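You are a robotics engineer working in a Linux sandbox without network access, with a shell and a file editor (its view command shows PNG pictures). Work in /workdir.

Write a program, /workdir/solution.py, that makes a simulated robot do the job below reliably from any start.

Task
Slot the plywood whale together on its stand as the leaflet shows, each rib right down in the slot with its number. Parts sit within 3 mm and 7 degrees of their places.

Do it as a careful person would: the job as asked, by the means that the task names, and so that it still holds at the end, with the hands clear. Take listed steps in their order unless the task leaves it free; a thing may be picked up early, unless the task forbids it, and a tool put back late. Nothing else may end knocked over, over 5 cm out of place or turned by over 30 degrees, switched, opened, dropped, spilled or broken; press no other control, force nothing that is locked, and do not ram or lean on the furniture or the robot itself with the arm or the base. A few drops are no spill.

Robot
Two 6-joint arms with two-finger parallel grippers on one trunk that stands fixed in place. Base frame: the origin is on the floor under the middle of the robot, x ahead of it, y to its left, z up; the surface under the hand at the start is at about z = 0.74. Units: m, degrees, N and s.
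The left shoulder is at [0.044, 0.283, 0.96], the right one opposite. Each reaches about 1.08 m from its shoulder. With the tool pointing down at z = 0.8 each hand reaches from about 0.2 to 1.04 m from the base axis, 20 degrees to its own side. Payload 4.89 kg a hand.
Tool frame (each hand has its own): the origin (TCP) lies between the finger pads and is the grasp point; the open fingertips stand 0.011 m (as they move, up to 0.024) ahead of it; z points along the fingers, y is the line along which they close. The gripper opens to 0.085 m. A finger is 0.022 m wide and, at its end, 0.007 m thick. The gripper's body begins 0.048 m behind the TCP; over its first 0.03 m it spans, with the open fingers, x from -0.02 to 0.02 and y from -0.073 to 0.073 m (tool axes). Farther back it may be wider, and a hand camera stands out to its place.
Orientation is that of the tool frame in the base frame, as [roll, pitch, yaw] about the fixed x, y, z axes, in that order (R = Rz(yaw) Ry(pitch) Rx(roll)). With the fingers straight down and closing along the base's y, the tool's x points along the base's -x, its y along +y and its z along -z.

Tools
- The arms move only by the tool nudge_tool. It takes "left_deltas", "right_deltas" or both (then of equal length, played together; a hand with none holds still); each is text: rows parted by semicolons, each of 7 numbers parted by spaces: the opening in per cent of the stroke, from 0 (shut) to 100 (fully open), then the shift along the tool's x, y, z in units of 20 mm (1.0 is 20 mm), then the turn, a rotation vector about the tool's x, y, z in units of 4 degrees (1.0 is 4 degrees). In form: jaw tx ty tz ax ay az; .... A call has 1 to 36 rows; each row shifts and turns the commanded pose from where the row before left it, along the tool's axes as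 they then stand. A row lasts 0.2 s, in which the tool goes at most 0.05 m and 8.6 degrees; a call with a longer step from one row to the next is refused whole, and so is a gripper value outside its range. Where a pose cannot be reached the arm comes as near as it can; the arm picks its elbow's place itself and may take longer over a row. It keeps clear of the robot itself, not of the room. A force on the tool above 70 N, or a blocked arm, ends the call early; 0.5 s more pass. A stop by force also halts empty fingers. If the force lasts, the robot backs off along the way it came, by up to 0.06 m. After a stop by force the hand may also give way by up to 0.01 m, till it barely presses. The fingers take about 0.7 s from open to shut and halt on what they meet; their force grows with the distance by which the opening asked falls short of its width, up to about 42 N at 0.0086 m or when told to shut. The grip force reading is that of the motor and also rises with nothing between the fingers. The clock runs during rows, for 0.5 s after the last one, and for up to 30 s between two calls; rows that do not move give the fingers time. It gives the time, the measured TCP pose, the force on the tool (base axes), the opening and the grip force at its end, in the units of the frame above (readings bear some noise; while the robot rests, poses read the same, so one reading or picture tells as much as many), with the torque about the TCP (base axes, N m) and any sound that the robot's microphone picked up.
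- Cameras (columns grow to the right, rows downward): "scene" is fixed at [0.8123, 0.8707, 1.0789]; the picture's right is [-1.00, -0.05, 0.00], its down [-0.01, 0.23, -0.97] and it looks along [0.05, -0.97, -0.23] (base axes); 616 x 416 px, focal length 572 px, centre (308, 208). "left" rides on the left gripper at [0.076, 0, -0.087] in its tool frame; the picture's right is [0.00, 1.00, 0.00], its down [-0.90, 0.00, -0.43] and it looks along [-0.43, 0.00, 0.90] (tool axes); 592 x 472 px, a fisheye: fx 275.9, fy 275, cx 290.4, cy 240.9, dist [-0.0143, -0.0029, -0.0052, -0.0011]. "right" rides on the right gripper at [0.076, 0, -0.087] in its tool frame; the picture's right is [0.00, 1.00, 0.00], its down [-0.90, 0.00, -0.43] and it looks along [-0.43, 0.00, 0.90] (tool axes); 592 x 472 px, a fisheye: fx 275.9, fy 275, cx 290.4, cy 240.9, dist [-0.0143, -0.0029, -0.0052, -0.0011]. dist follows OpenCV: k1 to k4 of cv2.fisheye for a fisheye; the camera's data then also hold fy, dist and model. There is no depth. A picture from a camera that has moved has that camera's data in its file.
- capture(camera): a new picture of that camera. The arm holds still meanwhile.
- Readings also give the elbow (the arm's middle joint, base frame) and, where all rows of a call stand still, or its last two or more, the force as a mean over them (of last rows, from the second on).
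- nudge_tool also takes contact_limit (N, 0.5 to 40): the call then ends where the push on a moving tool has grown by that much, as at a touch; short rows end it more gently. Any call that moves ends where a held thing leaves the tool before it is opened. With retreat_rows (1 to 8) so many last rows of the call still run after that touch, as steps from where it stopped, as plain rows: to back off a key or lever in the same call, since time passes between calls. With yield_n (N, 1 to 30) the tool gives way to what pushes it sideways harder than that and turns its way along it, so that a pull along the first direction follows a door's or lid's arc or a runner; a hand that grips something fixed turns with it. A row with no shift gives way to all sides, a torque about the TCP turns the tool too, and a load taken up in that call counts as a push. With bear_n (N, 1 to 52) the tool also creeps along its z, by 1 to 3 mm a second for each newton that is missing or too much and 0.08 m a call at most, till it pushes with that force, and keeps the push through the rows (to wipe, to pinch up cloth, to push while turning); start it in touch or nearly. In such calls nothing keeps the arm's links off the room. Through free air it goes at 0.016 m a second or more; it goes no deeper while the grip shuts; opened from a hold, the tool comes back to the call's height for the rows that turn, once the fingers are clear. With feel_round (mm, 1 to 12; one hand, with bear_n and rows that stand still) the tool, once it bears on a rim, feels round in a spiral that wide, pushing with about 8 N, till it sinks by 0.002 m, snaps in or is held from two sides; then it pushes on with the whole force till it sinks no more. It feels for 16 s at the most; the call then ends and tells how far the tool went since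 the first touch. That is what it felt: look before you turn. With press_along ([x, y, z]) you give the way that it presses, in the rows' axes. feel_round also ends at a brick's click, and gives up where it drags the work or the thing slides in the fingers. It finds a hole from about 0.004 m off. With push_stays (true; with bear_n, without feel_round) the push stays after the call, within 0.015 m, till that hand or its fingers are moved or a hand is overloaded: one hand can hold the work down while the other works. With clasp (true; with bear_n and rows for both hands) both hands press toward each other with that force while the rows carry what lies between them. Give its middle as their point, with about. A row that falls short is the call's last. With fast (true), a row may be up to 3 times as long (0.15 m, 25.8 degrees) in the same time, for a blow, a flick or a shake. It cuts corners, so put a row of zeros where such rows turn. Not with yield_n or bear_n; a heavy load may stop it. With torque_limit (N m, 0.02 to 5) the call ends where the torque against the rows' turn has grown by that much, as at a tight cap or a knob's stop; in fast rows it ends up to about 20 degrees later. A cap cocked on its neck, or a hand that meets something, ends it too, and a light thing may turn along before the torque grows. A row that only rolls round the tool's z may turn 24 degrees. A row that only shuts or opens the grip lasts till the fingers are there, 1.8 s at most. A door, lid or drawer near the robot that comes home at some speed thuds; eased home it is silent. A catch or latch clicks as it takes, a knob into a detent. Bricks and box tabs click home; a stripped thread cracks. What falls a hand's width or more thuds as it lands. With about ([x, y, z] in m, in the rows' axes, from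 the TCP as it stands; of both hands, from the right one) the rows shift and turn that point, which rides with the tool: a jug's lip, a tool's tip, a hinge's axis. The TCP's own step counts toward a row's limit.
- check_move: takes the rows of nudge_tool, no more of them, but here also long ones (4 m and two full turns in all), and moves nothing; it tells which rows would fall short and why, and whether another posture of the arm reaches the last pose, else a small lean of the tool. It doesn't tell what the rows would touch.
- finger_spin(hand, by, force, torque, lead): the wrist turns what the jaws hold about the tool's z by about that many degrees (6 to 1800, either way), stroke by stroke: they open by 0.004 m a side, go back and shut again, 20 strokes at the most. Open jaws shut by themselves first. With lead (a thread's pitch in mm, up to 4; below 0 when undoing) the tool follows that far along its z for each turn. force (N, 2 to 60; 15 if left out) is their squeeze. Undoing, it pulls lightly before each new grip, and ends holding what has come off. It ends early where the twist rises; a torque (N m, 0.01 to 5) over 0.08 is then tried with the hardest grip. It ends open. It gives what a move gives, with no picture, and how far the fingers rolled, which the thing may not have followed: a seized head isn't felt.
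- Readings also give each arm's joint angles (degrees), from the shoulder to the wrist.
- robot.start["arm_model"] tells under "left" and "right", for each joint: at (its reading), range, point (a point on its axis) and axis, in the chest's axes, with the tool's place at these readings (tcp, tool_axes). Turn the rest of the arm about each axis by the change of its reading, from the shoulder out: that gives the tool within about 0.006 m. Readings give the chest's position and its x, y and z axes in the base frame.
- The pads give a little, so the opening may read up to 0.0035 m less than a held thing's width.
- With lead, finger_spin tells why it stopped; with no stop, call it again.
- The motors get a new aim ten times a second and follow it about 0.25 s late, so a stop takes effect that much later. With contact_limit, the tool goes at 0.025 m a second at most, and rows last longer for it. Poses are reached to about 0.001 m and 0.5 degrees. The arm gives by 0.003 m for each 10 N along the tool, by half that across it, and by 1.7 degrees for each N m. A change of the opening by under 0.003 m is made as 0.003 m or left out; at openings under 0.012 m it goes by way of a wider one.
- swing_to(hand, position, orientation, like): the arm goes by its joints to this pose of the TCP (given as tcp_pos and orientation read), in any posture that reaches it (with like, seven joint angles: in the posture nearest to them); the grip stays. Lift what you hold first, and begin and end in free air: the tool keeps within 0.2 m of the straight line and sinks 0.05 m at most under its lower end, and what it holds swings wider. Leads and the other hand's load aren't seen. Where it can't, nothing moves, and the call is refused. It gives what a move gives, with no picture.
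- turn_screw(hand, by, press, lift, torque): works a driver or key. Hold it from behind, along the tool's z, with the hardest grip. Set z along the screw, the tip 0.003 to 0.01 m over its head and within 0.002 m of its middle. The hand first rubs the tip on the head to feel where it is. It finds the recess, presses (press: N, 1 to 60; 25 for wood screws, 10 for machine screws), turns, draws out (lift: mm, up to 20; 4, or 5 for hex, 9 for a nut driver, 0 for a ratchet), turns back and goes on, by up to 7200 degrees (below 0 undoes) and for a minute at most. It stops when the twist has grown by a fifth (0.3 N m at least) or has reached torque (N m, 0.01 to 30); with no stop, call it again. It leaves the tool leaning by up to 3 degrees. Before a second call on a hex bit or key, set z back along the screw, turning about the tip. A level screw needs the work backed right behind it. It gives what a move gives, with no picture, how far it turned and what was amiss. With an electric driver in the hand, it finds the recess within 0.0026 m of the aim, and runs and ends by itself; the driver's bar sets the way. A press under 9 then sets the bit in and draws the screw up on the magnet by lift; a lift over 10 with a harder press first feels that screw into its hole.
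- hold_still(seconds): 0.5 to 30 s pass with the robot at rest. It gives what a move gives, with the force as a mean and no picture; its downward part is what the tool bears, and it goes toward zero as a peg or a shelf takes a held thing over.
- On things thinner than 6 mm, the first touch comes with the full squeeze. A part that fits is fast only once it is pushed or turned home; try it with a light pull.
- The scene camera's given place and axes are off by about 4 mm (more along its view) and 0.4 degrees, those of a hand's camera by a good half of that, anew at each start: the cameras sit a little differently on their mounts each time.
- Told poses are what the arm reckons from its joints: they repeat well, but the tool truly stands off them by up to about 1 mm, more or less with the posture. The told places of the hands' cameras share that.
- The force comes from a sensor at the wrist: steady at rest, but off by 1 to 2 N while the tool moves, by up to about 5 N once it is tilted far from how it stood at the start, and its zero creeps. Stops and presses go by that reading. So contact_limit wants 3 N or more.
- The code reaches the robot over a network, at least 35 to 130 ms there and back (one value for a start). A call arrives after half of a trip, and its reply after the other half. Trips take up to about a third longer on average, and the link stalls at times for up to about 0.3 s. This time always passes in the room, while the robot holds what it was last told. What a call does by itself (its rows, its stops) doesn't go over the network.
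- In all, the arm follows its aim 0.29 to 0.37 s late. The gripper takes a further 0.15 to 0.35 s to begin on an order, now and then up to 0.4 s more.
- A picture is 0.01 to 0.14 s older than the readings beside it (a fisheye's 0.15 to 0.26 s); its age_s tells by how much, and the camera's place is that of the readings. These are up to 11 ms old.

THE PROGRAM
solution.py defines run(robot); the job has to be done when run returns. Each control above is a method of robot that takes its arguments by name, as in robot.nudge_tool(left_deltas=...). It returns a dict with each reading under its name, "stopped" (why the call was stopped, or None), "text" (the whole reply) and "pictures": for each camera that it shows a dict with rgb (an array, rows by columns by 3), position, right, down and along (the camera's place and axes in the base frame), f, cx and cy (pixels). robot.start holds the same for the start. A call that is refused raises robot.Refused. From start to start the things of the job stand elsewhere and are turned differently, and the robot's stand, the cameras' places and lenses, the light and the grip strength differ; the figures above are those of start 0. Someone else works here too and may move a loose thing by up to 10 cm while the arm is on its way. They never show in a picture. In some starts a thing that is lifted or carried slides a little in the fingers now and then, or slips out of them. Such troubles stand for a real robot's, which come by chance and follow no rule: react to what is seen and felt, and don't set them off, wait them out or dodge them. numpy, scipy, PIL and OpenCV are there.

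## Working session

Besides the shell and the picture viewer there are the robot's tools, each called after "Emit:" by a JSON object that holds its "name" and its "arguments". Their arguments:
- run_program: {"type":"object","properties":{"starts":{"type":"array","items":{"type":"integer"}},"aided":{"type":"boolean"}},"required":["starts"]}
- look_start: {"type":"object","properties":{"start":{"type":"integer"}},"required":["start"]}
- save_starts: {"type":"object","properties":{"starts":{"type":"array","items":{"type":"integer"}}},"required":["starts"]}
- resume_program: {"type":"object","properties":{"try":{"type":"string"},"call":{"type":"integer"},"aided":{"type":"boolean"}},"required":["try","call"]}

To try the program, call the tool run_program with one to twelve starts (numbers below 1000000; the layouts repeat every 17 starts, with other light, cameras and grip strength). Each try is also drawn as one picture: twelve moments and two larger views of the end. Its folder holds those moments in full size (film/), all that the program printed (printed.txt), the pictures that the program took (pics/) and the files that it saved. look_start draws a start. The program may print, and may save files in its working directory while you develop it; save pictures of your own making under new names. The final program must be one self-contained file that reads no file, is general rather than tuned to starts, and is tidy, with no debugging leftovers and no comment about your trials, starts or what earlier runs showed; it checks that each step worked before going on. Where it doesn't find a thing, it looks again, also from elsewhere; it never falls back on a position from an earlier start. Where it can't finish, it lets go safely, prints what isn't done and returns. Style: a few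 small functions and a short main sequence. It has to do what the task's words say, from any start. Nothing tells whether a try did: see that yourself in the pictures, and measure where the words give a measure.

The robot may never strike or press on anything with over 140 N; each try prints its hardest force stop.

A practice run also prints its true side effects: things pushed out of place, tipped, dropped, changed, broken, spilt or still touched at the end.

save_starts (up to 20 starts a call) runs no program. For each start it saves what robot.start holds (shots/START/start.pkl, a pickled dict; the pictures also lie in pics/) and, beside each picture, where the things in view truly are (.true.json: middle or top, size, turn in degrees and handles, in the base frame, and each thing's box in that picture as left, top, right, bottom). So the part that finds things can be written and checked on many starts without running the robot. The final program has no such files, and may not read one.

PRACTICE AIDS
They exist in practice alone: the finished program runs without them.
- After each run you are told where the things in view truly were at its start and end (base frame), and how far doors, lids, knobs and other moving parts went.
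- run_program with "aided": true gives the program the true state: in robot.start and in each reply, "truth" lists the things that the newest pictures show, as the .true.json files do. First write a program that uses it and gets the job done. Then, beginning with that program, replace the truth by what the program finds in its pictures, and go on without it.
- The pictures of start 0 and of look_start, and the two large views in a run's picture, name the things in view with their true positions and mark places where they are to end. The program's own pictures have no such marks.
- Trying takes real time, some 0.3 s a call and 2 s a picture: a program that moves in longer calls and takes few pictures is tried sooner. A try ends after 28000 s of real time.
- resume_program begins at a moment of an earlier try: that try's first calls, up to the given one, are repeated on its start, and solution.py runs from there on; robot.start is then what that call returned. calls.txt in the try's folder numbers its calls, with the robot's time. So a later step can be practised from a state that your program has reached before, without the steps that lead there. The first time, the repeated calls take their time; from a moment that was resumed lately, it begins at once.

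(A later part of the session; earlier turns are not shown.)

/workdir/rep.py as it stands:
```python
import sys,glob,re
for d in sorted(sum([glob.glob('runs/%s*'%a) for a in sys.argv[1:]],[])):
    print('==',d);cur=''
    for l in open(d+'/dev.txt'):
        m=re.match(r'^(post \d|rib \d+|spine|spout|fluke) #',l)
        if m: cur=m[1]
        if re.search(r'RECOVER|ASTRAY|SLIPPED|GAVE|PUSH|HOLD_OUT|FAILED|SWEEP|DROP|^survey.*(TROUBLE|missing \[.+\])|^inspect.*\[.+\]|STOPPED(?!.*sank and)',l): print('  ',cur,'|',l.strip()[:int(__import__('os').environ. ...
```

```bash
cd /workdir && cat src/c_*.py src/d_*.py
```

```text
# ---------------------------------------------------------------- the arms

DOWN = turn(y=180)
MOUNT = shift(75.7, 0, -87.3) @ turn(y=-25.5) @ turn(z=90)
SIDEWAYS = turn(z=90) @ turn(x=90)
STROKE = 85.3


def tip_ahead(width):
    """How far the fingertips stand ahead of the TCP at this opening."""
    return 24 - 13 * (width / STROKE) ** 2.5


@functools.lru_cache(None)
def hand_plates(width):
    """The gripper at this opening, as (plate, pose in the tool frame)."""
    half, tip = width / 2, tip_ahead(width)
    finger = [(half + x, tip + z) for x, z in ((0, 0), (7, 0), (7, -6), (13, -6), (13, -38), (0, -38))]
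    links = [(0, -45), (0.45 * half, -45), (half, tip - 38), (half + 14, tip - 36), (half + 31, tip - 44),
             (64 + half / 5, -62), (64 + half / 5, -92)]
    return [(Plate(finger, 22), SIDEWAYS), (Plate([(-x, z) for x, z in finger], 22), SIDEWAYS),
            (Plate(mirrored(links), 38, spacing=4), SIDEWAYS),
            (Plate(box(-58, 40, -260, -80), 80, spacing=6), turn(x=90)),
            (Plate(box(40, 98, -125, -78), 50, spacing=6), turn(x=90))]


def hand_shapes(pose, width):
    return [(plate, pose @ local) for plate, local in hand_plates(round(width))]


def swing_and_yaw(pose):
    """The tool's lean from straight down as a rotation vector, and its yaw."""
    axis = np.cross([0, 0, -1], pose[:3, 2])
    swing = unit(axis) * np.degrees(np.arctan2(norm(axis), -pose[2, 2]))
    return np.r_[swing[:2], heading((turn(*-swing) @ pose @ DOWN)[:3, 0])]


def between(start, goal, stride=30.0):
    """Poses from start to goal, at most stride mm apart; the yaw never passes through the back."""
    a, b = (np.r_[pose[:3, 3] / MM, swing_and_yaw(pose)] for pose in (start, goal))
    count = int(np.ceil(max(norm((b - a)[:3]) / stride, norm((b - a)[3:]) / min(stride / 4, 7), 1e-6)))
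    return [shift(*c[:3]) @ turn(*c[3:5]) @ turn(z=c[5]) @ DOWN for c in np.linspace(a, b, count + 1)[1:]]


class Arm(Thing):
    """One arm. Its pose is the measured TCP, and aim is the commanded one."""

    def __init__(self, robot, side):
        super().__init__(side)
        self.robot, self.sign = robot, 1 if side == "left" else -1
        self.shoulder = np.array(robot.start["chest position"]) + [0.06, 0.42 * self.sign, 0]
        self.berth = shift(480, 430 * self.sign, 1040) @ DOWN
        self.camera = Thing("camera", None, self, MOUNT)
        self.read(robot.start)
        self.aim, self.jaw, self.other = self.pose, STROKE, None

    def read(self, reply):
        self.local = shift(*np.divide(reply[self.name + "_tcp_pos"], MM))
        self.local[:3, :3] = Rotation.from_euler("xyz", reply[self.name + "_orientation"], degrees=True).as_matrix()
        self.force, self.width = np.array(reply[self.name + "_wrist_force"]), reply[self.name + "_width"] / MM

    def spare_reach(self, poses):
        """How many mm the arm could stretch beyond each pose; below zero if it cannot take the pose."""
        across, ahead = poses[..., :3, 1], poses[..., :3, 2]
        wrist = poses[..., :3, 3] - 0.242 * ahead - self.shoulder
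        aside = np.arcsin(0.134 / np.maximum(norm(wrist[..., :2], axis=-1), 0.2))
        azimuth = np.arctan2(wrist[..., 1], wrist[..., 0]) + self.sign * aside
        normal = np.stack([-np.sin(azimuth), np.cos(azimuth), 0 * azimuth], -1)
        link = unit(np.cross(ahead, normal))
        stretch = norm(np.cross(wrist - 0.1 * link, normal), axis=-1)
        awkward = ((across * np.cross(link, ahead)).sum(-1) < -0.94) | (abs((ahead * normal).sum(-1)) > 0.96)
        return np.where(awkward | (stretch < 0.25), -1000, (0.817 - stretch) / MM)

    def move(self, *goals, stride=30.0, rest=0, **options):
        """Go straight through the goals. Tells why the arm stopped early, if it did."""
        rows = []
        for goal in goals:
            if rows and near(self.aim, goal, 0.01, 0.01):
                continue
            rows += [np.zeros(6)] * (2 if rows else 0)
            for pose in between(self.aim, goal, stride):
                rows.append(offset(self.aim, pose) / [20, 20, 20, 4, 4, 4])
                self.aim = pose
        rows += [np.zeros(6)] * rest
        for first in range(0, len(rows), 36):
            text = "; ".join(" ".join(f"{value:.5f}" for value in (100 * self.jaw / STROKE, *row))
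                             for row in rows[first:first + 36])
            reply = self.robot.nudge_tool(**{self.name + "_deltas": text}, **options)
            self.read(reply)
            if reply["stopped"] or not near(self.aim, self.pose, 8 + norm(self.force), 8):
                self.aim = self.pose
                return reply["stopped"] or "fell short"
        return None

    def set_jaw(self, width):
        self.jaw = width
        self.move(rest=1)

    def look(self):
        picture = self.robot.capture(camera=self.name)["pictures"][self.name]
        axes, tool = np.array([picture["right"], picture["down"], picture["along"]]).T, self.pose.copy()
        tool[:3, :3] = Rotation.from_matrix(axes @ MOUNT[:3, :3].T).as_matrix()
        hands = [shape for arm in (self, self.other) for shape in hand_shapes(arm.pose, arm.width)]
        return View(picture, tool, self.camera, hands)

    def looking_at(self, point, azimuth, elevation, distance):
        """The tool pose from which the camera sees the point well clear of the fingers."""
        line = shift(*np.divide(point, MM)) @ turn(z=azimuth) @ turn(y=elevation)
        return line @ shift(x=-distance) @ turn(y=75) @ turn(z=90) @ inv(MOUNT)


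# ---------------------------------------------------------------- the bench: what is where, and the ways between

MARGIN = 20


class Bench:
    """The two arms and all the things. A thing whose pose is not known is left out of the scene."""

    def __init__(self, robot):
        self.arms = self.left, self.right = Arm(robot, "left"), Arm(robot, "right")
        self.left.other, self.right.other = self.right, self.left
        self.slack = OF_MOUNT
        sockets = [box(x - 3.2, x + 3.2, -12.25, 12.25) for x in (-POST_AT, POST_AT)]
        self.stand = Thing("stand", Plate(stand_outline(), 24, sockets, True, 3), colour="walnut", rest=shift(z=12))
        self.racks = [Thing("rack", Plate(grooved(95, GROOVES), 200, [], True, 4), colour="grey",
                            rest=shift(z=6) @ turn(x=90)) for _ in range(2)]
        self.holder = Thing("holder", Plate(grooved(19, [0]), 160, [], True, 4), rest=shift(z=6) @ turn(x=90))
        self.cradle = Thing("cradle", Plate(CRADLE, 38, [], True, 3), rest=turn(x=90))
        self.posts = [Thing(f"post {k}", Plate(POST, creases=True)) for k in (1, 2)]
        self.ribs = [Thing(f"rib {k}", Plate(rib_outline(*size))) for k, size in enumerate(RIB_SIZES, 1)]
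        self.spine, self.spout = Thing("spine", Plate(SPINE)), Thing("spout", Plate(SPOUT), colour="blue")
        self.fluke = Thing("fluke", Plate(FLUKE, 6, [box(-3.15, 3.15, -9.15, 9.15)], True))
        self.spine.put(self.holder, turn(y=-90) @ shift(61, 26.2) @ turn(z=-3.5), IN_HOLDER)
        self.fluke.put(self.cradle, turn(x=-90) @ shift(0, -9.5, 17), IN_CRADLE)
        self.parts = [*self.posts, self.spine, *self.ribs, self.spout, self.fluke]
        for post, x in zip(self.posts, (-POST_AT, POST_AT)):
            post.seat = Thing("seat", None, self.stand, shift(x, 0, 13) @ SIDEWAYS)
        self.spine.seat = Thing("seat", None, self.stand, shift(0, 0, 12 + NOTCH_HEIGHT) @ turn(x=90))
        for part, (x, end, _, _) in zip([self.spout, *self.ribs], SLOTS):
            part.seat = Thing("seat", None, self.spine, shift(x, end) @ turn(y=90))
        self.fluke.seat = Thing("seat", None, self.spine, shift(*TENON_AT) @ shift(y=3) @ inv(SIDEWAYS))

    @property
    def scene(self):
        things = [self.stand, *self.racks, self.holder, self.cradle, *self.parts]
        return [thing for thing in things if thing.known]

    def supports(self, part):
        """What the part is slotted into."""
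        return [self.stand] if part in self.posts else self.posts if part is self.spine else [self.spine]

    def load(self, arm):
        return next((part for part in self.parts if part.base is arm), None)

    def room(self, arm, pose):
        """The least distance in mm from the hand at this pose, and from what it holds, to anything else."""
        moving = hand_shapes(pose, arm.width if self.load(arm) else arm.jaw)
        moving += [(part.plate, pose @ part.local) for part in self.scene if part.base is arm]
        fixed = [thing.shape for thing in self.scene if thing.base is not arm]
        return clearance(moving, fixed + hand_shapes(arm.other.pose, arm.other.width))

    def is_free(self, arm, corners, need):
        poses = [pose for a, b in zip(corners, corners[1:]) for pose in between(a, b, 12)]
        return arm.spare_reach(np.array(poses)).min() > 0 and all(self.room(arm, pose) > need for pose in poses)

    def ways_out(self, arm, pose, height):
        """Free ways from a pose up to a height, with a step aside first if something hangs over it."""
        need = min(self.room(arm, pose) - 2, MARGIN)
        inward = unit((arm.shoulder - pose[:3, 3])[:2])
        asides = [np.zeros(3), -50 * pose[:3, 2], *(turn(z=angle)[:3, 0] * 50 for angle in range(0, 360, 45))]
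        for aside, back in itertools.product(asides, (0, 60, 140)):
            first = shift(*aside) @ pose
            top = shift(*inward * back, max(height - first[2, 3], 0) / MM) @ first
            if self.room(arm, top) > MARGIN and self.is_free(arm, [pose, first, top], need):
                yield [first, top]

    def route(self, arm, goal):
        """Corners of a way to the goal that the arm can follow without touching anything, or None."""
        if arm.spare_reach(goal) < 0:
            return None
        if self.is_free(arm, [arm.aim, goal], MARGIN):
            return [goal]
        for rise in (0, 0.04, 0.08, 0.14):
            height = max(arm.aim[2, 3], goal[2, 3]) + rise
            ends = [itertools.islice(self.ways_out(arm, pose, height), 2) for pose in (arm.aim, goal)]
            for out, down in itertools.product(*ends):
                if self.is_free(arm, [out[1], down[1]], MARGIN):
                    return [*out, *down[::-1], goal]
        return None

    def travel(self, arm, goal):
        way = self.route(arm, goal)
        stopped = arm.move(*way, rest=1) if way else "no free way"
        if stopped:
            raise Trouble(f"the {arm.name} arm did not get there: {stopped}")

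    def park(self, arm):
        """Take the arm out of the way; the other one first, if that blocks it."""
        if not near(arm.aim, arm.berth, 5, 5):
            if not self.route(arm, arm.berth):
                self.travel(arm.other, arm.other.berth)
            self.travel(arm, arm.berth)

    def view_of(self, arm, point, azimuth, elevation, distance):
        """A picture of the point from about this direction and distance."""
        for further, higher, aside in itertools.product((0, 40, 90), (0, 12, -12), (0, 15, -15, 35, -35)):
            pose = arm.looking_at(point, azimuth + aside, elevation + higher, distance + further)
            if arm.spare_reach(pose) > 10 and self.room(arm, pose) > MARGIN + 5 and self.route(arm, pose):
                self.travel(arm, pose)
                return arm.look()
        raise Trouble(f"the {arm.name} hand has no place to look from")

    def track(self, views, things, spans=WIDE):
        """Bring the things, and what they stand on, up to date with new pictures."""
        loose = [thing for thing in self.scene if any(other.rides_on(thing) for other in things)]
        freedoms = [([thing], thing.play) for thing in loose] + [([view], OF_VIEW) for view in views]
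        fit(views, loose, self.scene, freedoms, spans)

    def calibrate(self, views):
        """Find how the cameras sit on their mounts, from pictures of the same things from several sides."""
        mounts = [([arm.camera, *(view for view in views if view.camera is arm.camera)], OF_MOUNT) for arm in self.arms]
        still = [thing for thing in self.scene if thing.base not in self.arms]
        fit(views, still, still, [([thing], thing.play) for thing in still] + mounts)
        self.slack = OF_VIEW
```

```bash
cd /workdir && cat src/e_*.py
```

```text
# ---------------------------------------------------------------- finding things by colour

# Log colours against the table top's: brightness, red over green, blue over green.
COLOURS = {"table": (0, 0, 0), "walnut": (-0.32, 0.05, 0.1), "grey": (-0.5, -0.16, 0.26), "ply": (0.2, -0.1, 0.05),
           "lit": (0.5, -0.16, 0.13), "blue": (-0.2, -0.6, 0.6), "pale": (0.45, -0.2, 0.31), "black": (-1.4, -0.25, 0.4)}
COLOUR_SPREAD = (0.22, 0.035, 0.06)
FAIR, GOOD = 0.55, 0.72
OVERVIEWS = [[(0.78, 0.3, 0, 58, 380), (0.97, 0.25, -5, 55, 360), (0.86, 0, -30, 50, 380)],
             [(0.8, 0.35, -25, 42, 340), (0.95, 0.3, 0, 75, 380), (0.85, 0.15, 20, 45, 360)]]
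CLOSE_UPS = [(0, 0, -80, 45, 250), (0, 0, 0, 75, 250), (0, 0, 30, 40, 250)]
CELL = 5 * MM
GRID = np.mgrid[0.4:1.35:CELL, -0.8:0.8:CELL, 0:1].reshape(3, 190, 320).transpose(1, 2, 0)


@functools.lru_cache(16)
def colour_shares(view):
    """For each colour, a picture of how likely each pixel has it."""
    red, green, blue = np.log(cv2.GaussianBlur(view.rgb, (0, 0), 0.8) + 8).transpose(2, 0, 1)
    tints = np.dstack([green, red - green, blue - green])
    pixels = view.project(GRID[40:130:2, 70:250:2] + [0, 0, TABLE])
    top = sample(tints, pixels[view.shows(pixels)])
    warmth = top[:, 1] - top[:, 2]
    tints -= np.median(top[warmth >= np.percentile(warmth, 40)], axis=0)
    misfit = np.square((tints[:, :, None] - list(COLOURS.values())) / COLOUR_SPREAD).sum(3)
    odds = np.exp((misfit.min(2, keepdims=True) - misfit) / 2).astype(np.float32)
    return {colour: odds[..., k] / odds.sum(2) for k, colour in enumerate(COLOURS)}


def evidence(views, colour, points, ignored=()):
    """In what share of the pictures the points have this colour. Black fingers and ignored things have no vote."""
    votes, voters = np.zeros(points.shape[:-1]), 0.3
    for view in views:
        shares, free = colour_shares(view), np.ones(view.rgb.shape[:2], np.float32)
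        for thing in ignored:
            outline = np.int32(view.project(apply(thing.pose, thing.plate.points)).round())
            cv2.polylines(cv2.fillPoly(free, [outline], 0), [outline], True, 0, 3)
        pixels = view.project(points)
        shown = view.shows(pixels)
        votes += shown * sample(free * sum(shares[name] for name in colour.split()), pixels)
        voters += shown * sample(free * (1 - shares["black"]), pixels)
    return np.float32(votes / voters)


@functools.lru_cache(None)
def probes(plate):
    """Points in the plate's middle plane, with weights: above zero inside it, below zero just outside."""
    step = max(plate.radius / 14, 3 * MM)
    axes = [np.arange(low - 3 * step, high + 3 * step, step) for low, high in zip(plate.low, plate.high)]
    thin = np.argmin(plate.high - plate.low)
    axes[thin] = plate.centre[[thin]]
    points = np.array(list(itertools.product(*axes)))
    depth = plate.distance(points) / step
    inside, outside = depth < 0, (depth > 0.6) & (depth < 2.5)
    return points[inside | outside], (inside / inside.sum() - outside / outside.sum())[inside | outside]


def likely_places(views, thing, rest, yaws, area):
    """Scores and poses, the best first, at which the thing's colour shows in its shape if it lies as in rest."""
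    points, weights = probes(thing.plate)
    points, (rows, columns, _) = apply(rest, points), GRID.shape
    levels = np.round(points[:, 2], 2)
    maps = {level: np.pad(evidence(views, thing.colour, GRID + [0, 0, points[levels == level, 2].mean()]), 80)
            for level in set(levels)}
    scores = np.zeros((len(yaws), rows, columns), np.float32)
    for score, yaw in zip(scores, yaws):
        cells = np.round(apply(turn(z=yaw), points) / CELL).astype(int) + 80
        for level, weight, (i, j, _) in zip(levels, weights.tolist(), cells):
            score += weight * maps[level][i:i + rows, j:j + columns]
    scores *= area
    while True:
        k, i, j = np.unravel_index(scores.argmax(), scores.shape)
        yield scores[k, i, j], shift(*GRID[i, j] / MM) @ turn(z=yaws[k]) @ rest
        scores[abs(np.subtract(yaws, yaws[k])) < 15, max(i - 10, 0):i + 11, max(j - 10, 0):j + 11] = 0


def try_places(bench, views, thing, cue, places, spans, least=FAIR):
    """Fit the thing from each (base, local pose, play) on, and keep the one at which the cue matches best."""
    best, found = least, (thing.base, thing.local, thing.play)
    for place in places:
        thing.put(*place)
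        trial = [copy.copy(view) for view in views]
        fit(trial, [cue], bench.scene, [([thing], thing.play)] + [([view], bench.slack) for view in trial], spans)
        quality = match(trial, cue, bench.scene)
        if quality > best:
            best, found = quality, (thing.base, thing.local, thing.play)
            if best > GOOD:
                break
    thing.put(*found)
    return best > least


def cue_for(bench, thing):
    """What the thing is known by: the holder and the cradle by the part that they hold."""
    held = [part for part in (bench.spine, bench.fluke) if part.base is thing and part.local is not None]
    return held[0] if held else thing


def find_on_table(bench, views, thing, yaws):
    cue = cue_for(bench, thing)
    carried = cue.local if cue is not thing else np.eye(4)
    area = np.ones(GRID.shape[:2])
    for other in bench.scene:
        if other is not thing and other.name == thing.name:
            area *= norm(GRID[..., :2] - other.middle[:2], axis=2) > 0.15
    places = likely_places(views, cue, shift(z=TABLE / MM) @ thing.rest @ carried, yaws, area)
    poses = [pose @ inv(carried) for score, pose in itertools.islice(places, 5) if score > 0.15]
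    poses += [shift(*aside) @ pose for pose in poses[:2] for aside in ((6, 0), (-6, 0), (0, 6), (0, -6))]
    return try_places(bench, views, thing, cue, [(None, pose, ON_TABLE) for pose in poses], (12, 8, 6, 4, 3, 2))


def find_in_racks(bench, views, part):
    """Search the free stretches of the racks' grooves for the part."""
    points, weights = probes(part.plate)
    shown = points[:, 1] - part.plate.low[1] > 16 * MM
    weights = np.where(weights > 0, 1 / (weights[shown] > 0).sum(), -1 / (weights[shown] < 0).sum())[shown]
    options = []
    for rack, x in itertools.product([rack for rack in bench.racks if rack.known], GROOVES):
        sights = [rack.middle - view.pose[:3, 3] for view in views]
        facing = [view for view, sight in zip(views, sights) if abs(unit(sight) @ rack.pose[:3, 0]) > norm(sight)]
        places = [shift(x, -part.plate.low[1] / MM, z) @ turn(y=-90) for z in range(-90, 91, 5)]
        spots = np.array([apply(rack.pose @ place, points[shown]) for place in places])
        scores = evidence(facing, part.colour, spots) @ weights
        others = [(other.plate, other.local) for other in bench.parts if other.base is rack and other is not part]
        options += [(score, rack, place) for score, place in zip(scores, places)
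                    if score > 0.03 and gap([(part.plate, place)], others) > 0]
    places = [(rack, place, IN_GROOVE) for _, rack, place in sorted(options, key=lambda option: -option[0])[:40]]
    return try_places(bench, views, part, part, places, (5, 4, 3, 2))


def find_astray(bench, views, part):
    """Search the space round the part's last place for it, however it may lie or lean."""
    corner = np.r_[(bench.stand.middle if part.last_seen is None else part.last_seen)[:2] - 60 * CELL, TABLE]
    cells = corner + np.mgrid[:120, :120, :36].transpose(1, 2, 3, 0) * CELL
    cloud = evidence(views, part.colour, cells, [thing for thing in bench.scene if thing.colour == part.colour])
    (points, weights), odds = probes(part.plate), np.float64(cloud.ravel()) ** 6 + 1e-12

    def filling(poses):
        return 3 * weights[::3] @ map_coordinates(cloud, ((apply_each(poses, points[::3]) - corner) / CELL).T, order=1)

    angles = RANDOM.uniform(-180, 180, (12000, 3))
    angles[::2, 1] = RANDOM.choice([0, 180], 6000)
    seeds = np.tile(np.eye(4), (12000, 1, 1))
    seeds[:, :3, :3] = Rotation.from_euler("zxz", angles, degrees=True).as_matrix()
    seeds[:, :3, 3] = RANDOM.choice(cells.reshape(-1, 3), 12000, p=odds / odds.sum()) - seeds[:, :3, :3] @ part.plate.balance
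    stride = np.repeat([1, np.degrees(MM / part.plate.radius) * 1.5], 3)
    rough = climb(filling, seeds, 400, np.outer(np.geomspace(10, 1, 150), stride))
    views = sorted(views, key=lambda view: norm(apply(inv(view.pose), rough[0, :3, 3]) - [0, 0, 0.15]))[:8]
    fine = climb(lambda poses: sketch(views, part.plate, poses) + 0.3 * filling(poses), rough, 120,
                 np.outer(np.geomspace(3, 0.4, 90), stride))
    return try_places(bench, views, part, part, [(None, pose, ASTRAY) for pose in distinct(fine, 6)], FINE)


def find_slipped(bench, views, part, slip):
    """Tell if the pictures show the part better at another pose, about as far off as slip, and take that one."""
    seeds = nudged(part.local, RANDOM.normal(size=(3000, 6)) * slip)
    poses = climb(lambda poses: sketch(views, part.plate, part.base.pose @ poses), seeds, 40,
                  np.outer(np.geomspace(0.2, 0.03, 40), slip))
    others = [thing.shape for thing in bench.scene if thing is not part]
    places = [(part.base, pose, part.play) for pose in distinct(poses, 3)
              if not near(pose, part.local, 1.5, 2) and gap([(part.plate, part.base.pose @ pose)], others) > -1.5]
    return try_places(bench, views, part, part, places, FINE, match(views, part, bench.scene) + 0.12)


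def stays(bench, views, thing):
    """Tell if the thing is still where it was, and forget its place if not."""
    cue = cue_for(bench, thing)
    if not (thing.known and try_places(bench, views, thing, cue, [(thing.base, thing.local, thing.play)], WIDE)):
        thing.forget()
    return thing.known


def look_round(bench, centre, spots):
    """Pictures of each (x, y, azimuth, elevation, distance) from the centre and of its mirror image, if to be had."""
    views = []
    for side in sorted(bench.arms, key=lambda arm: abs(arm.pose[1, 3])):
        arm, sign = side if centre[1] * side.sign > -0.15 else side.other, side.sign
        bench.park(arm.other)
        for x, y, azimuth, elevation, distance in spots:
            with contextlib.suppress(Trouble):
                views.append(bench.view_of(arm, np.add(centre, [x, y * sign, 0]), azimuth * sign, elevation, distance))
    return views


def survey(bench, focus):
    """Find everything that is not in a hand, looking again from elsewhere while something is missing.

    The close-ups are of the place where the focus was last seen, or else of the stand.
    """
    views = []
    for spots in OVERVIEWS:
        views += look_round(bench, (0, 0, TABLE + 0.02), spots)
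        for thing in (bench.holder, bench.cradle, bench.stand):
            if not stays(bench, views, thing):
                find_on_table(bench, views, thing, range(-180, 0 if thing is bench.stand else 180, 6))
        if not bench.stand.known:
            continue
        centre = bench.stand.middle if focus.known or focus.last_seen is None else focus.last_seen
        views += look_round(bench, (*centre[:2], TABLE + 0.012), CLOSE_UPS)
        bench.calibrate(views)
        for rack in [rack for rack in bench.racks if not stays(bench, views, rack)]:
            find_on_table(bench, views, rack, range(-90, 90, 6))
        loose = [part for part in bench.parts if part.base not in bench.arms]
        for part in sorted(loose, key=lambda part: -part.plate.radius):
            if not stays(bench, views, part):
                find_in_racks(bench, views, part)
        for part in loose:
            if not part.known:
                find_astray(bench, views, part)
        if all(part.known for part in bench.parts):
            break
    if not bench.stand.known:
        raise Trouble("the stand is nowhere to be seen")
    bench.calibrate(views)
```

```bash
cd /workdir && cat src/f_*.py
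```

```text
# ---------------------------------------------------------------- choosing a grip

FLIP = turn(y=180)
LIFT, WIDER = 24, 22
FROM_ABOVE, FROM_ELSEWHERE = range(-60, 61, 10), range(70, 291, 10)

# hold and take are the tool's poses on the part: once it is lifted, and as the fingers begin to close.
Grip = collections.namedtuple("Grip", "arm hold take width")


@functools.lru_cache(None)
def face_grips(plate, tilts):
    """Ways to hold a plate by its faces, so many degrees off its top: merit, hold, width, and the contact's middle."""
    pad = np.array(list(itertools.product(range(-10, 11, 2), [0], range(-13, 24, 2)))) * MM
    rim, grips = plate.points * [1, 1, 0] / MM, []
    for tilt in tilts:
        slant = turn(z=tilt) @ turn(x=90)
        across, _, deep = (rim @ slant[:3, :3]).T
        for aside in np.arange(across.min() - 3, across.max() + 3, 2 + plate.radius // 0.04):
            first = deep[abs(across - aside) < 11].min()
            for depth in (11, 14, 17, 20, 24, 28, 34):
                hold = slant @ shift(aside, 0, first + depth - 24)
                spots = apply(hold, pad)
                spots = spots[plate.flat_distance(spots) < 0]
                if len(spots) > 18:
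                    lever = abs(spots[:, 0].mean() - plate.balance[0]) / plate.radius
                    grips.append((2 * np.log(len(spots)) - min(abs(tilt), 70) / 25 - 4 * lever, hold, 6, spots.mean(0)))
    return grips


def edge_grip(plate, line, tilt):
    """The same for a grip on a plate's edges, or None if the plate would slip out.

    The lowest corners of the fingers close along the y axis of the pose named line.
    """
    tips = line @ turn(y=tilt) @ DOWN @ shift(11 * np.sign(tilt))
    points = apply(inv(tips), plate.points) / MM
    covered = (abs(points[:, 0]) < 11) & (points[:, 2] < 0.1)
    if not covered.any():
        return None
    (across, span, _), facing = points[covered].T, plate.face_b[covered] @ tips[:3, 1]
    a, b, width = span < span.min() + 0.8, span > span.max() - 0.8, np.ptp(span)
    overlap = min(across[a].max() - across[b].min(), across[b].max() - across[a].min())
    square = min(-facing[a].min(), facing[b].max())
    if overlap < 0 or square < 0.83 or not 12 < width < STROKE - 4:
        return None
    lever = abs(apply(inv(line), plate.balance)[0]) / plate.radius
    hold = tips @ shift(0, span.min() + width / 2, -tip_ahead(width))
    return min(overlap, 8) / 4 + 10 * square - 5 * lever - abs(tilt) / 25 - max(width - 70, 0) / 8, hold, width, np.zeros(3)


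@functools.lru_cache(None)
def edge_grips(plate):
    """Ways to take a lying plate by its edges, with the fingertips as low as its underside."""
    grips = []
    for yaw, face in itertools.product(range(0, 180, 6), (np.eye(4), FLIP)):
        across = plate.points @ (face @ turn(z=yaw))[:3, 0] / MM
        for aside in np.arange(round(across.min() / 3), across.max() / 3) * 3:
            line = face @ turn(z=yaw) @ shift(aside, 0, -3)
            grips += [grip for tilt in range(-45, 46, 15) if (grip := edge_grip(plate, line, tilt))]
    return grips


def firm_grips(bench, part):
    """The grips in which the part can be pushed home: for the fluke, square between its leading edge and its notch."""
    if part is not bench.fluke:
        return face_grips(part.plate, FROM_ABOVE)
    return [(depth / 3, *edge_grip(part.plate, face @ shift(z=-depth), 0)[1:])
            for depth in (3, 5, 7.5) for face in (np.eye(4), FLIP)]


def ends(bench, part):
    """The poses in which the part is right: all but the spine are the same from either face."""
    return [part.seat.pose] if part is bench.spine else [part.seat.pose, part.seat.pose @ FLIP]


def entry_height(bench, part):
    """How many mm over its seat the part first comes clear of what it is slotted into."""
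    under = [thing.shape for thing in bench.supports(part)]
    return next(mm for mm in range(8, 150) if gap([(part.plate, shift(z=mm) @ part.seat.pose)], under) > 1) - 1


def reachable_grips(bench, part, grips, goals):
    """Grips with which a free arm can take the part and bring it to one of the goals, the best first, with the goal.

    To reach further the hand may lean; an upright part then swings between the fingers as it leaves its groove.
    """
    merits, holds, widths, contacts = map(np.array, zip(*grips))
    in_groove = part.base in (*bench.racks, bench.holder) and widths.max() < 10
    leans = [0, 3, -3, 6, -6, 9, -9, 12, -12, 15, -15] if in_groove else [0]
    takes = np.array([turn(x=lean) @ holds for lean in leans])
    takes[..., :3, 3] += [contacts - apply(turn(x=lean), contacts) for lean in leans]
    free, options = [arm for arm in bench.arms if not bench.load(arm)], []
    for arm, roll, goal in itertools.product(free, (np.eye(4), turn(z=180)), goals):
        taken, brought = part.pose @ takes @ roll, goal @ holds @ roll
        spare = np.minimum(arm.spare_reach(shift(z=LIFT / 2) @ taken), arm.spare_reach(brought))
        across = max(0, -arm.sign * part.pose[1, 3])
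        value = merits - np.abs(leans)[:, None] / 6 + np.sqrt(spare.clip(0, 30)) / 2 - 15 * across
        value += np.minimum(brought[:, 1, 1] - (-0.6 if part is bench.spine else 0.4), 0) * 4
        value[(spare < 3) | (taken[..., 2, 2] > -0.45) | (brought[:, 2, 2] > -0.45)] = -np.inf
        options += [(value[k, n], Grip(arm, holds[n] @ roll, takes[k, n] @ roll, widths[n]), goal)
                    for n, k in enumerate(value.argmax(0)) if value[k, n] > -np.inf]
    return [(grip, goal) for _, grip, goal in sorted(options, key=lambda option: -option[0])]


def clear_at(pose, width, others, least=1.8):
    """If the hand can come to this pose along its fingers, and keep this far from the other shapes."""
    return all(clearance(hand_shapes(pose @ shift(z=-mm), width), others) > least for mm in (0, 20, 45))


def choose_grip(bench, part, final=True):
    """The best grip that serves to seat the part, or if not final, merely to lift it. None if there is none."""
    others = [thing.shape for thing in bench.scene if thing is not part]
    giver = hand_shapes(part.base.pose, part.base.width) if part.base in bench.arms else []
    hover = shift(z=entry_height(bench, part) + 10)
    grips = firm_grips(bench, part) if final else [
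        *edge_grips(part.plate), *face_grips(part.plate, FROM_ABOVE), *face_grips(part.plate, FROM_ELSEWHERE)]
    for grip, goal in reachable_grips(bench, part, grips, [hover @ end for end in ends(bench, part)] if final else [part.pose]):
        # Fingers that take a lying part by its edges may touch what it lies on.
        taken = part.pose @ grip.take @ shift(z=-3 if grip.width > 10 else 0)
        if (all(clear_at(taken, width, others + giver) for width in (min(grip.width + WIDER, STROKE), grip.width))
                and clear_at(shift(z=LIFT) @ taken, grip.width, others, 5)
                and (not final or clear_at(inv(hover) @ goal @ grip.hold, grip.width + 7, others))):
            return grip
    return None
```

```bash
cd /workdir && cat src/g_*.py
```

```text
# ---------------------------------------------------------------- picking

SEEN = 0.45
FINGERTIPS = np.array([[0, 0, 20 * MM]])
SLIDE = np.array([10, 0, 10, 0, 12, 0])


def steer(arm, goal, points=FINGERTIPS, tolerance=0.8):
    """Bring the tool to a pose, correcting till these points of the tool frame are there within tolerance mm."""
    for _ in range(5):
        there, here = apply(goal, points), apply(arm.pose, points)
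        twist = Rotation.from_matrix(goal[:3, :3] @ arm.pose[:3, :3].T).as_rotvec(degrees=True)
        if norm((there - here)[:, :2], axis=1).max() < tolerance * MM and near(arm.pose, goal, 1.5, 0.7):
            return
        twist *= abs(twist) > (0.35, 0.35, 0.15 if len(points) > 1 else 0.35)
        step = shift(*(there - here).mean(0) / MM) @ about(here.mean(0), turn(*twist))
        if arm.move(step @ arm.aim, stride=8, rest=1):
            raise Trouble(f"the {arm.name} hand was held up")


def confirm(bench, views, things, spans=WIDE, slip=None):
    """Measure things anew. The first may have slipped by about so much; if one has gone, nothing changes."""
    before = {thing: thing.local for thing in bench.scene}
    bench.track(views, things, spans)
    if slip is not None and find_slipped(bench, views, things[0], slip):
        bench.track(views, things, FINE)
    for thing in things:
        if match(views, thing, bench.scene) < SEEN:
            for other, local in before.items():
                other.local = local
            raise Missing(f"the {thing.name} is not where it was")


def look_over(bench, part):
    """Measure a part from its face before it is taken. Gives the pictures."""
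    if part.base in bench.arms:
        giver = part.base
        views = [bench.view_of(giver.other, part.middle, 35 * giver.sign, 35, 250), giver.look()]
        confirm(bench, views, [part], slip=SLIDE)
        return views
    arm = bench.left if part.pose[1, 3] > 0 else bench.right
    bench.park(arm.other)
    facing = heading(part.pose[:3, 2] * np.sign(part.pose[0, 2])) if abs(part.pose[2, 2]) < 0.7 else 0
    views = [bench.view_of(arm, part.middle, facing, 50, 150 + 900 * part.plate.radius)]
    confirm(bench, views, [part])
    return views


def grasp(arm, pose, width):
    """Go in along the fingers and close them. Tells if they hold something of this width."""
    start = arm.aim
    arm.move(pose @ inv(arm.pose) @ start, stride=8, contact_limit=8)
    if near(arm.pose, pose, 4, 2):
        steer(arm, pose)
        opening = arm.jaw
        arm.set_jaw(0)
        if abs(arm.width - width) < 3.5:
            return True
        arm.set_jaw(opening)
    arm.move(start, stride=8)
    return False


def release(arm, part, base, play):
    pose = part.pose
    arm.set_jaw(min(arm.width + 8, STROKE))
    part.put(base, inv(base.pose) @ pose, play)
    back = next((mm for mm in (55, 45, 35) if arm.spare_reach(arm.aim @ shift(z=-mm)) > 3), 25)
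    arm.move(arm.aim @ shift(z=-back), stride=10)
    arm.jaw = STROKE


def pick(bench, part):
    """Take the part from where it stands or lies, or out of the other hand."""
    views, handed = look_over(bench, part), part.base in bench.arms
    if not (grip := choose_grip(bench, part) or choose_grip(bench, part, final=False)):
        raise Trouble("there is no grip within reach")
    arm, hold, take, width = grip
    if not handed:
        bench.park(arm.other)
    arm.jaw = min(width + WIDER, STROKE)
    before = next(take @ shift(z=-mm) for mm in range(20, 120, 4)
                  if gap(hand_shapes(take @ shift(z=-mm), 0), [(part.plate, np.eye(4))]) > 15)
    bench.travel(arm, part.pose @ before)
    close = arm.look()
    confirm(bench, [*views, close], [part], FINE)
    if match([close], part, bench.scene) < SEEN:
        raise Missing("it has been moved")
    steer(arm, part.pose @ before)
    if not grasp(arm, part.pose @ take, width):
        raise Trouble("the fingers did not get hold of it")
    if handed:
        release(arm.other, part, arm, IN_HAND)
    part.home = part.home or copy.copy(part)
    part.put(arm, inv(hold), IN_HAND)
    lift = LIFT if bench.room(arm, shift(z=LIFT) @ arm.pose) > -1 else 4
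    if arm.move(shift(z=lift) @ arm.aim, stride=6):
        raise Trouble("it did not come up")


# ---------------------------------------------------------------- changing the grip

def lower(arm, part, seat, height):
    """Lower the part by feel to this height over a pose. Tells if it got there."""
    while (start := height_over(seat, part)) > height + 0.8:
        arm.move(shift(z=height - start - 0.5) @ arm.aim, stride=2, contact_limit=5)
        if height_over(seat, part) > start - 0.7:
            return False
    return True


def height_over(seat, part):
    return (part.pose[2, 3] - seat[2, 3]) / MM


def flat_places(bench, part):
    """Places for the part to lie flat on a rack, as nearly as may be the way round that it is to sit."""
    racks = sorted((rack for rack in bench.racks if rack.known), key=lambda rack: norm(rack.middle - part.middle))
    face = FLIP if part.pose[2, 2] < 0 else np.eye(4)
    for twist, rack in itertools.product((0, 20, -20, 40, -40, 70, -70, 110, -110), racks):
        pose = shift(*apply(rack.pose, np.array([0, 17 * MM, 0])) / MM) @ turn(z=heading(part.seat.pose[:3, 1]) - 90 + twist)
        yield Thing("place", None, rack, inv(rack.pose) @ pose @ face)


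def put_down(bench, part, places):
    """Set the part down by feel at the first of the places that the hand can get to."""
    arm, others = part.base, [thing.shape for thing in bench.scene if thing is not part]
    for place in places:
        over = shift(z=LIFT) @ place.pose @ inv(part.local)
        if (arm.spare_reach(shift(z=20) @ over) > 10 and clear_at(over, arm.width + 8, others, 15)
                and bench.route(arm, shift(z=20) @ over)):
            bench.travel(arm, shift(z=20) @ over)
            steer(arm, over)
            lower(arm, part, place.pose, 0)
            release(arm, part, place.base, ASTRAY)
            part.put(place.base, place.local, place.play if place is part.home else ASTRAY)
            return
    raise Trouble("there is no place to put it down")


def hold_out(bench, part):
    """Turn the part so that the other hand can take it from above with a grip that serves to seat it."""
    arm, now = part.base, part.base.pose
    for yaw, lean, face, height in itertools.product((60, 35, 85, 10), (30, 0, -30), (np.eye(4), FLIP), (930, 980)):
        middle = shift(700, 120 * arm.sign, height) @ turn(z=-yaw * arm.sign) @ turn(y=lean)
        goal = middle @ SIDEWAYS @ face @ shift(*-part.plate.centre / MM) @ inv(part.local)
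        if goal[2, 2] < 0.05 and goal[1, 2] * arm.sign < 0.1 and arm.spare_reach(goal) > 10 and bench.route(arm, goal):
            arm.local = goal
            grip, arm.local = choose_grip(bench, part), now
            if grip:
                return bench.travel(arm, goal)
    raise Trouble("there is no way to hand it over")


def regrip(bench, part):
    bench.park(part.base.other)
    if part is bench.fluke:
        put_down(bench, part, flat_places(bench, part))
    else:
        hold_out(bench, part)
    pick(bench, part)


def seating_pose(bench, part):
    """The tool's pose with the part, as it is now held, in its seat."""
    poses = [end @ inv(part.local) for end in ends(bench, part)]
    return min(poses, key=lambda pose: (part.base.spare_reach(pose) < 0, norm(swing_and_yaw(pose))))


def is_held_right(bench, part):
    """If the grip is one in which the part can be pushed home."""
    arm, pose = part.base, seating_pose(bench, part)
    firm = np.trace(abs(part.local[:3, :3])) > 2.97 if part is bench.fluke else abs(part.local[1, 2]) > 0.95
    others = [thing.shape for thing in bench.scene if thing is not part]
    return (firm and arm.spare_reach(shift(z=entry_height(bench, part) + 5) @ pose) > 0
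            and clear_at(shift(z=6) @ pose, arm.width + 7, others, 0))


# ---------------------------------------------------------------- slotting in

SWEEPS = [(1, 0), (-1, 0), (1, 1), (-1, -1), (-1, 1.6), (1, -1.6)]


def seat_of(bench, part):
    """The part's seat, the way round that the part now is."""
    return min(ends(bench, part), key=lambda end: norm(offset(end, part.pose)[3:]))


def joints(bench, part):
    """The points of the part that meet its supports first."""
    if part is bench.spine:
        return np.array([[-POST_AT * MM, 0, 0], [POST_AT * MM, 0, 0]])
    return np.array([[0, 0 if part is bench.fluke else part.plate.low[1], 0]])


def safe_push(bench, part):
    """The force in N that the part may be pressed with: pressing beyond the posts would tip the whale."""
    overhang = abs((inv(bench.stand.pose) @ part.seat.pose)[0, 3]) / MM - POST_AT
    return 250 / max(overhang, 10)


def watch(bench, arm, part):
    """A picture of the part's face and its seat."""
    own = -45 * arm.sign
    facing = (heading(part.seat.pose[:3, 1 if part is bench.fluke else 2]) - own + 90) % 180 - 90 + own
    point = part.seat.pose[:3, 3] + [0, 0, 0.03]
    return bench.view_of(arm, point, facing + np.clip(own - facing, -20, 20), 30, 200 + 600 * part.plate.radius)


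def bear_down(arm, force, aside=(0, 0, 0), rest=5, **options):
    """Press straight down with this force, while moving aside by so many mm."""
    down = (-arm.pose[2, :3]).tolist()
    arm.move(shift(*aside) @ arm.aim, stride=0.5, rest=rest, bear_n=force, press_along=down, **options)
    arm.aim = arm.pose


def press(arm, depth, most):
    """Push down in short steps till the tool stops sinking about depth mm lower, then ease off."""
    slack, weight = arm.aim[2, 3] - arm.pose[2, 3], arm.force[2]
    bottom, last = arm.pose[2, 3] - depth * MM, np.inf
    while arm.force[2] - weight < most:
        height = (arm.pose[2, 3] - bottom) / MM
        if height < -1 or height < 1.2 and last - height < 0.25:
            break
        last = height
        if arm.move(shift(z=-2.5) @ arm.aim, stride=2.5, rest=2):
            break
    arm.move(shift(z=(arm.pose[2, 3] + slack - arm.aim[2, 3]) / MM) @ arm.aim, stride=5)


@contextlib.contextmanager
def fingers_over(bench, arm, part, joint):
    """Hold the fingertips just over the top of the part at one of its joints; they straddle the fluke's tenon."""
    rim, middle = apply(part.pose, part.plate.points), apply(part.pose, joint)
    top = shift(*middle[:2] / MM, rim[norm((rim - middle)[:, :2], axis=1) < 9 * MM, 2].max() / MM + 6)
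    arm.jaw = 24 if part is bench.fluke else 0
    for tilt, yaw in itertools.product((0, 20, -20, 40, -40), (90, 0, 180)):
        tips = top @ turn(z=heading(bench.stand.pose[:3, 0]) + yaw) @ turn(y=tilt) @ DOWN
        pose = tips @ shift(11 * np.sign(tilt), 0, -tip_ahead(arm.jaw))
        if arm.spare_reach(shift(z=60) @ pose) > 5 and bench.room(arm, pose) > 1 and bench.route(arm, shift(z=45) @ pose):
            break
    else:
        raise Trouble(f"the {arm.name} hand cannot get at the {part.name}")
    bench.travel(arm, shift(z=45) @ pose)
    arm.move(pose, stride=10, rest=1)
    try:
        yield
    finally:
        arm.move(shift(z=60) @ arm.aim, stride=10, rest=1)
        arm.aim, arm.jaw = arm.pose, STROKE


@contextlib.contextmanager
def steadied(bench, arm, part, force):
    """Bear on the whale's other end with this arm, if pressing on the part with such a force could tip it."""
    if safe_push(bench, part) >= force:
        yield
        return
    with fingers_over(bench, arm, bench.ribs[8 if part is bench.spout else 2], np.zeros(3)):
        bear_down(arm, 20, push_stays=True)
        yield


def sweep(arm, part, seat, entry):
    """Draw the fluke across its tenon under a light push till it drops on, trying either way and a little turned."""
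    for way, twist in SWEEPS:
        across = seat[:3, 0] * way
        start = shift(*3 * across) @ shift(z=entry + 3) @ seat @ turn(z=twist)
        steer(arm, start @ inv(part.local), apply(part.local, np.zeros((1, 3))), 0.45)
        bear_down(arm, 4, rest=8)
        top = height_over(seat, part)
        for _ in range(8):
            bear_down(arm, 4, -1.5 * across, rest=1)
            if height_over(seat, part) < top - 2:
                bear_down(arm, 4, seat[:3, 0] * -offset(seat, part.pose)[0], rest=4)
                bear_down(arm, 10, rest=8)
                break
        if height_over(seat, part) < entry - 8:
            return
        arm.move(shift(z=entry + 5 - height_over(seat, part)) @ arm.aim, stride=3, rest=1)


def insert(bench, arm, part, force):
    """Slot the part in from just over its seat, or else lift it clear again."""
    seat, entry = seat_of(bench, part), entry_height(bench, part)
    if part is bench.fluke:
        sweep(arm, part, seat, entry)
    else:
        steer(arm, shift(z=entry + 2) @ seat @ inv(part.local), apply(part.local, joints(bench, part)), 0.45)
        if not lower(arm, part, seat, entry - 7) and part in bench.posts:
            bear_down(arm, 6, feel_round=3)
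    if height_over(seat, part) < entry - 6:
        lower(arm, part, seat, 4)
        press(arm, height_over(seat, part), force)
    if height_over(seat, part) > entry - 9:
        arm.move(shift(z=entry + 8 - height_over(seat, part)) @ arm.aim, stride=4, rest=1)
        raise Trouble("it did not go in")


def carry(bench, arm, part):
    """Bring the part over its seat, high enough to clear the whale if the arm reaches that."""
    seated, entry = seating_pose(bench, part), entry_height(bench, part)
    top = max(apply(thing.pose, thing.plate.points)[:, 2].max() for thing in bench.scene if thing.rides_on(bench.stand))
    clear = (top - apply(seated @ part.local, part.plate.points)[:, 2].min()) / MM + 10
    hovers = [shift(z=height) @ seated for height in np.linspace(max(clear, entry + 30), entry + 8, 6)]
    hover = next((hover for hover in hovers if arm.spare_reach(hover) > 5), hovers[-1])
    if bench.room(arm, arm.pose) < MARGIN and norm((hover - arm.pose)[:2, 3]) < 15 * MM:
        steer(arm, hover, tolerance=3)
    else:
        bench.travel(arm, hover)


def place(bench, part):
    """Put the part in its seat. Gives pictures of it there."""
    arm, things = part.base, [part, *bench.supports(part)]
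    carry(bench, arm, part)
    confirm(bench, [watch(bench, arm.other, part), arm.look()], things, slip=SLIDE)
    if not is_held_right(bench, part):
        raise Trouble("it has slid in the fingers")
    steer(arm, shift(z=entry_height(bench, part) + 5) @ seating_pose(bench, part), tolerance=3)
    confirm(bench, [arm.other.look(), arm.look()], things, FINE, SLIDE)
    force = 15 if part is bench.fluke else safe_push(bench, part)
    with steadied(bench, arm.other, part, force):
        insert(bench, arm, part, force)
        release(arm, part, part.seat, IN_SEAT)
    return [watch(bench, arm.other, part) if part is bench.fluke else arm.other.look(), arm.look()]


def is_seated(bench, part):
    return part.known and part.base is part.seat and near(part.pose, shift(z=-1) @ seat_of(bench, part), 3, 5)


def is_down(bench, views, part):
    """If the pictures show the part right down in its seat."""
    confirm(bench, views, [part, *bench.supports(part)], FINE, np.r_[8 * part.seat.pose[2, :3], 1, 1, 1])
    return is_seated(bench, part)


def push_home(bench, part):
    """Press on the top of the part. Tells if the fingers went as low as they do on a seated one."""
    arm = bench.left if part.pose[1, 3] > 0 else bench.right
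    bench.park(arm.other)
    force, left = max(safe_push(bench, part), 18), 0
    with steadied(bench, arm.other, part, force):
        for joint in joints(bench, part):
            depth = 6 + (apply(part.pose, joint) - apply(seat_of(bench, part), joint))[2] / MM
            with fingers_over(bench, arm, part, joint):
                bottom = arm.pose[2, 3] / MM - depth
                press(arm, depth, force)
                left = max(left, abs(arm.pose[2, 3] / MM - bottom))
    part.local = inv(part.seat.pose) @ shift(z=left * (left > 1.5)) @ seat_of(bench, part)
    return left <= 1.5


# ---------------------------------------------------------------- the job

def pair_posts(bench):
    """Give each post the socket on its own side."""
    left, right = bench.posts
    if left.known and left.pose[1, 3] < 0:
        left.seat, right.seat = right.seat, left.seat


def advance(bench, part):
    """Take the next step with the part. Tells if it is right down in its seat."""
    if part.base is part.seat:
        views = [watch(bench, arm, part) for arm in bench.arms]
    elif part.base not in bench.arms:
        return pick(bench, part)
    elif not is_held_right(bench, part):
        return regrip(bench, part)
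    else:
        views = place(bench, part)
    return is_down(bench, views, part) or push_home(bench, part)


def recover(bench, part, trouble):
    """Feel if the hand still holds the part, and look round if something has gone from its place."""
    print(f"{part.name}: {trouble}")
    if part.base in bench.arms:
        part.base.set_jaw(0)
        if part.base.width < 3:
            part.forget()
            part.base = None
    if isinstance(trouble, Missing) or not part.known:
        survey(bench, part)


def fit_in(bench, part):
    """Get one part right down in its seat, from wherever it is, and see that it is."""
    for _ in range(12):
        if not part.known:
            raise Trouble(f"the {part.name} is nowhere to be seen")
        try:
            if advance(bench, part):
                return
        except Trouble as trouble:
            recover(bench, part, trouble)
    raise Trouble(f"the {part.name} could not be fitted")


def inspect(bench):
    """The parts that pictures of the whole whale do not show right down in their seats."""
    views = look_round(bench, bench.spine.middle, [(0, 0.05, -50, 35, 330), (0, 0.05, 10, 45, 300)])
    bench.track(views, bench.parts, FINE)
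    return [part for part in bench.parts if match(views, part, bench.scene) < SEEN or not is_seated(bench, part)]


def withdraw(bench, arm):
    """Put down what the hand still holds, and take the hand clear."""
    if part := bench.load(arm):
        put_down(bench, part, [part.home, *flat_places(bench, part)])
    bench.park(arm)


def run(robot):
    bench = Bench(robot)
    doubtful = bench.parts
    try:
        survey(bench, bench.stand)
        pair_posts(bench)
        for _ in range(3):
            for part in doubtful:
                fit_in(bench, part)
            if not (doubtful := inspect(bench)):
                break
    except (Trouble, robot.Refused) as trouble:
        print("Stopped:", trouble)
    for arm in bench.arms:
        with contextlib.suppress(Trouble, robot.Refused):
            withdraw(bench, arm)
    undone = [part.name for part in bench.parts if not is_seated(bench, part)]
    print("Not done: " + ", ".join(undone) if undone else "The whale is slotted together.")
```

```bash
cd /workdir && W=220 python rep.py 038 | head -120
```

```text
== runs/038_start100
   rib 2 | SLIPPED -0.7 -11.2 -0.0 -0.2 -0.2 -10.6
   spout | SLIPPED -0.8 -10.4 -0.0 0.5 -0.3 -0.9
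   fluke | SWEEP #450  |14.4 14.5 14.4 10.6 5.7 |-0.3
== runs/038_start101
   rib 4 | SLIPPED -12.3 -21.5 0.1 0.7 -0.7 -0.1
   rib 4 | RECOVER #211 it has slid in the fingers
   rib 4 | HOLD_OUT #214 [700.1 120.1 931.5] yaw 30.12 zrow [-0.1 89.9  0.1] [ 0. -0. 31.]
   rib 4 | RECOVER #226 the right arm did not get there: fell short
   rib 4 | RECOVER #228 the right arm did not get there: fell short
   rib 4 | RECOVER #230 the right arm did not get there: fell short
   rib 4 | RECOVER #232 the right arm did not get there: fell short
   rib 4 | RECOVER #234 the right arm did not get there: fell short
   rib 4 | RECOVER #236 the right arm did not get there: fell short
   rib 4 | RECOVER #238 the right arm did not get there: fell short
   rib 4 | RECOVER #240 the right arm did not get there: fell short
   rib 4 | RECOVER #242 the right arm did not get there: fell short
   rib 4 | GAVE UP #243 TROUBLE the rib 4 could not be fitted
== runs/038_start102
   rib 7 | # 287 nudge_tool STOPPED stopped in row 8 (right hand): the held thing left the tool; the commanded pose is now the measured one
   rib 7 | RECOVER #287 the right arm did not get there: stopped in row 8 (right hand): the held thing left the tool; the commanded pose is now the measured one
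   rib 7 | ASTRAY rib 7 True [ 810.3 -394.3  766.5] yaw -93.66 zrow [ 0.  -5.9 84.1] match 0.78 vs truth [ 0. -1.  3.]
   rib 7 | survey #314  ['-0.2 0.7 3.8 0.3 0.2 0.4', '1.2 1.4 -0.0 0.0 0.0 0.2'] missing ['holder']
   rib 7 | HOLD_OUT #324 [ 700.7 -120.5  930.7] yaw -29.91 zrow [ 0.3 59.9 30.1] [ 52. -30.  54.]
   fluke | SWEEP #498  |13.9 13.9 12.1 9.1 -0.1 |-2.0
== runs/038_start103
   rib 2 | SLIPPED -11.1 -19.0 0.3 -0.8 0.3 -1.9
   rib 2 | RECOVER #155 it has slid in the fingers
   rib 2 | HOLD_OUT #158 [ 701.5 -119.8  930.3] yaw 149.79 zrow [ 0.2 89.7 -0.2] [  0.  -1. 150.]
   rib 3 | PUSH_HOME #233 True
   rib 5 | RECOVER #276 it has been moved
   fluke | SWEEP #544  |14.7 14.7 14.7 14.5 14.6 14.5 12.4 0.8 |0.5
== runs/038_start105
   rib 7 | # 296 nudge_tool STOPPED stopped in row 13 (right hand): the held thing left the tool; the commanded pose is now the measured one
   rib 7 | RECOVER #296 the right arm did not get there: stopped in row 13 (right hand): the held thing left the tool; the commanded pose is now the measured one
   rib 7 | ASTRAY rib 7 False
   rib 7 | ASTRAY rib 7 False
   rib 7 | survey #349  ['-2.3 -0.2 1.0 -0.1 0.1 0.2', '1.2 1.6 4.1 -0.2 0.1 0.1'] missing ['holder', 'rib 7']
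   rib 7 | GAVE UP #349 TROUBLE the rib 7 is nowhere to be seen
== runs/038_start107
   fluke | SWEEP #477  |14.5 14.4 14.4 14.2 14.2 11.7 0.2 |-0.0
== runs/038_start108
   fluke | # 450 nudge_tool STOPPED stopped in row 7 (right hand): the held thing left the tool; the commanded pose is now the measured one
   fluke | SWEEP #450  |9.8 7.1 4.4 |-1.6
   fluke | RECOVER #457 the fluke is not where it was
   fluke | ASTRAY fluke False
   fluke | ASTRAY fluke True [ 984.7 -232.7  803.8] yaw 13.96 zrow [ 38.6 -51.4  -0.1] match 0.74 vs truth [ 1.  0. -0.]
   fluke | RECOVER #517 there is no place to put it down
   fluke | RECOVER #518 there is no place to put it down
   fluke | RECOVER #519 there is no place to put it down
   fluke | RECOVER #520 there is no place to put it down
   fluke | RECOVER #521 there is no place to put it down
   fluke | RECOVER #522 there is no place to put it down
   fluke | RECOVER #523 there is no place to put it down
   fluke | RECOVER #524 there is no place to put it down
   fluke | RECOVER #525 there is no place to put it down
   fluke | GAVE UP #526 TROUBLE the fluke could not be fitted
== runs/038_start109
   rib 8 | RECOVER #362 it has slid in the fingers
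   rib 8 | HOLD_OUT #365 [698.8 119.8 929.9] yaw 29.99 zrow [ 0.  89.7 -0.3] [  -0.   -0. -149.]
   fluke | SWEEP #516  |13.9 13.7 13.7 12.3 9.3 4.3 |-0.7
```

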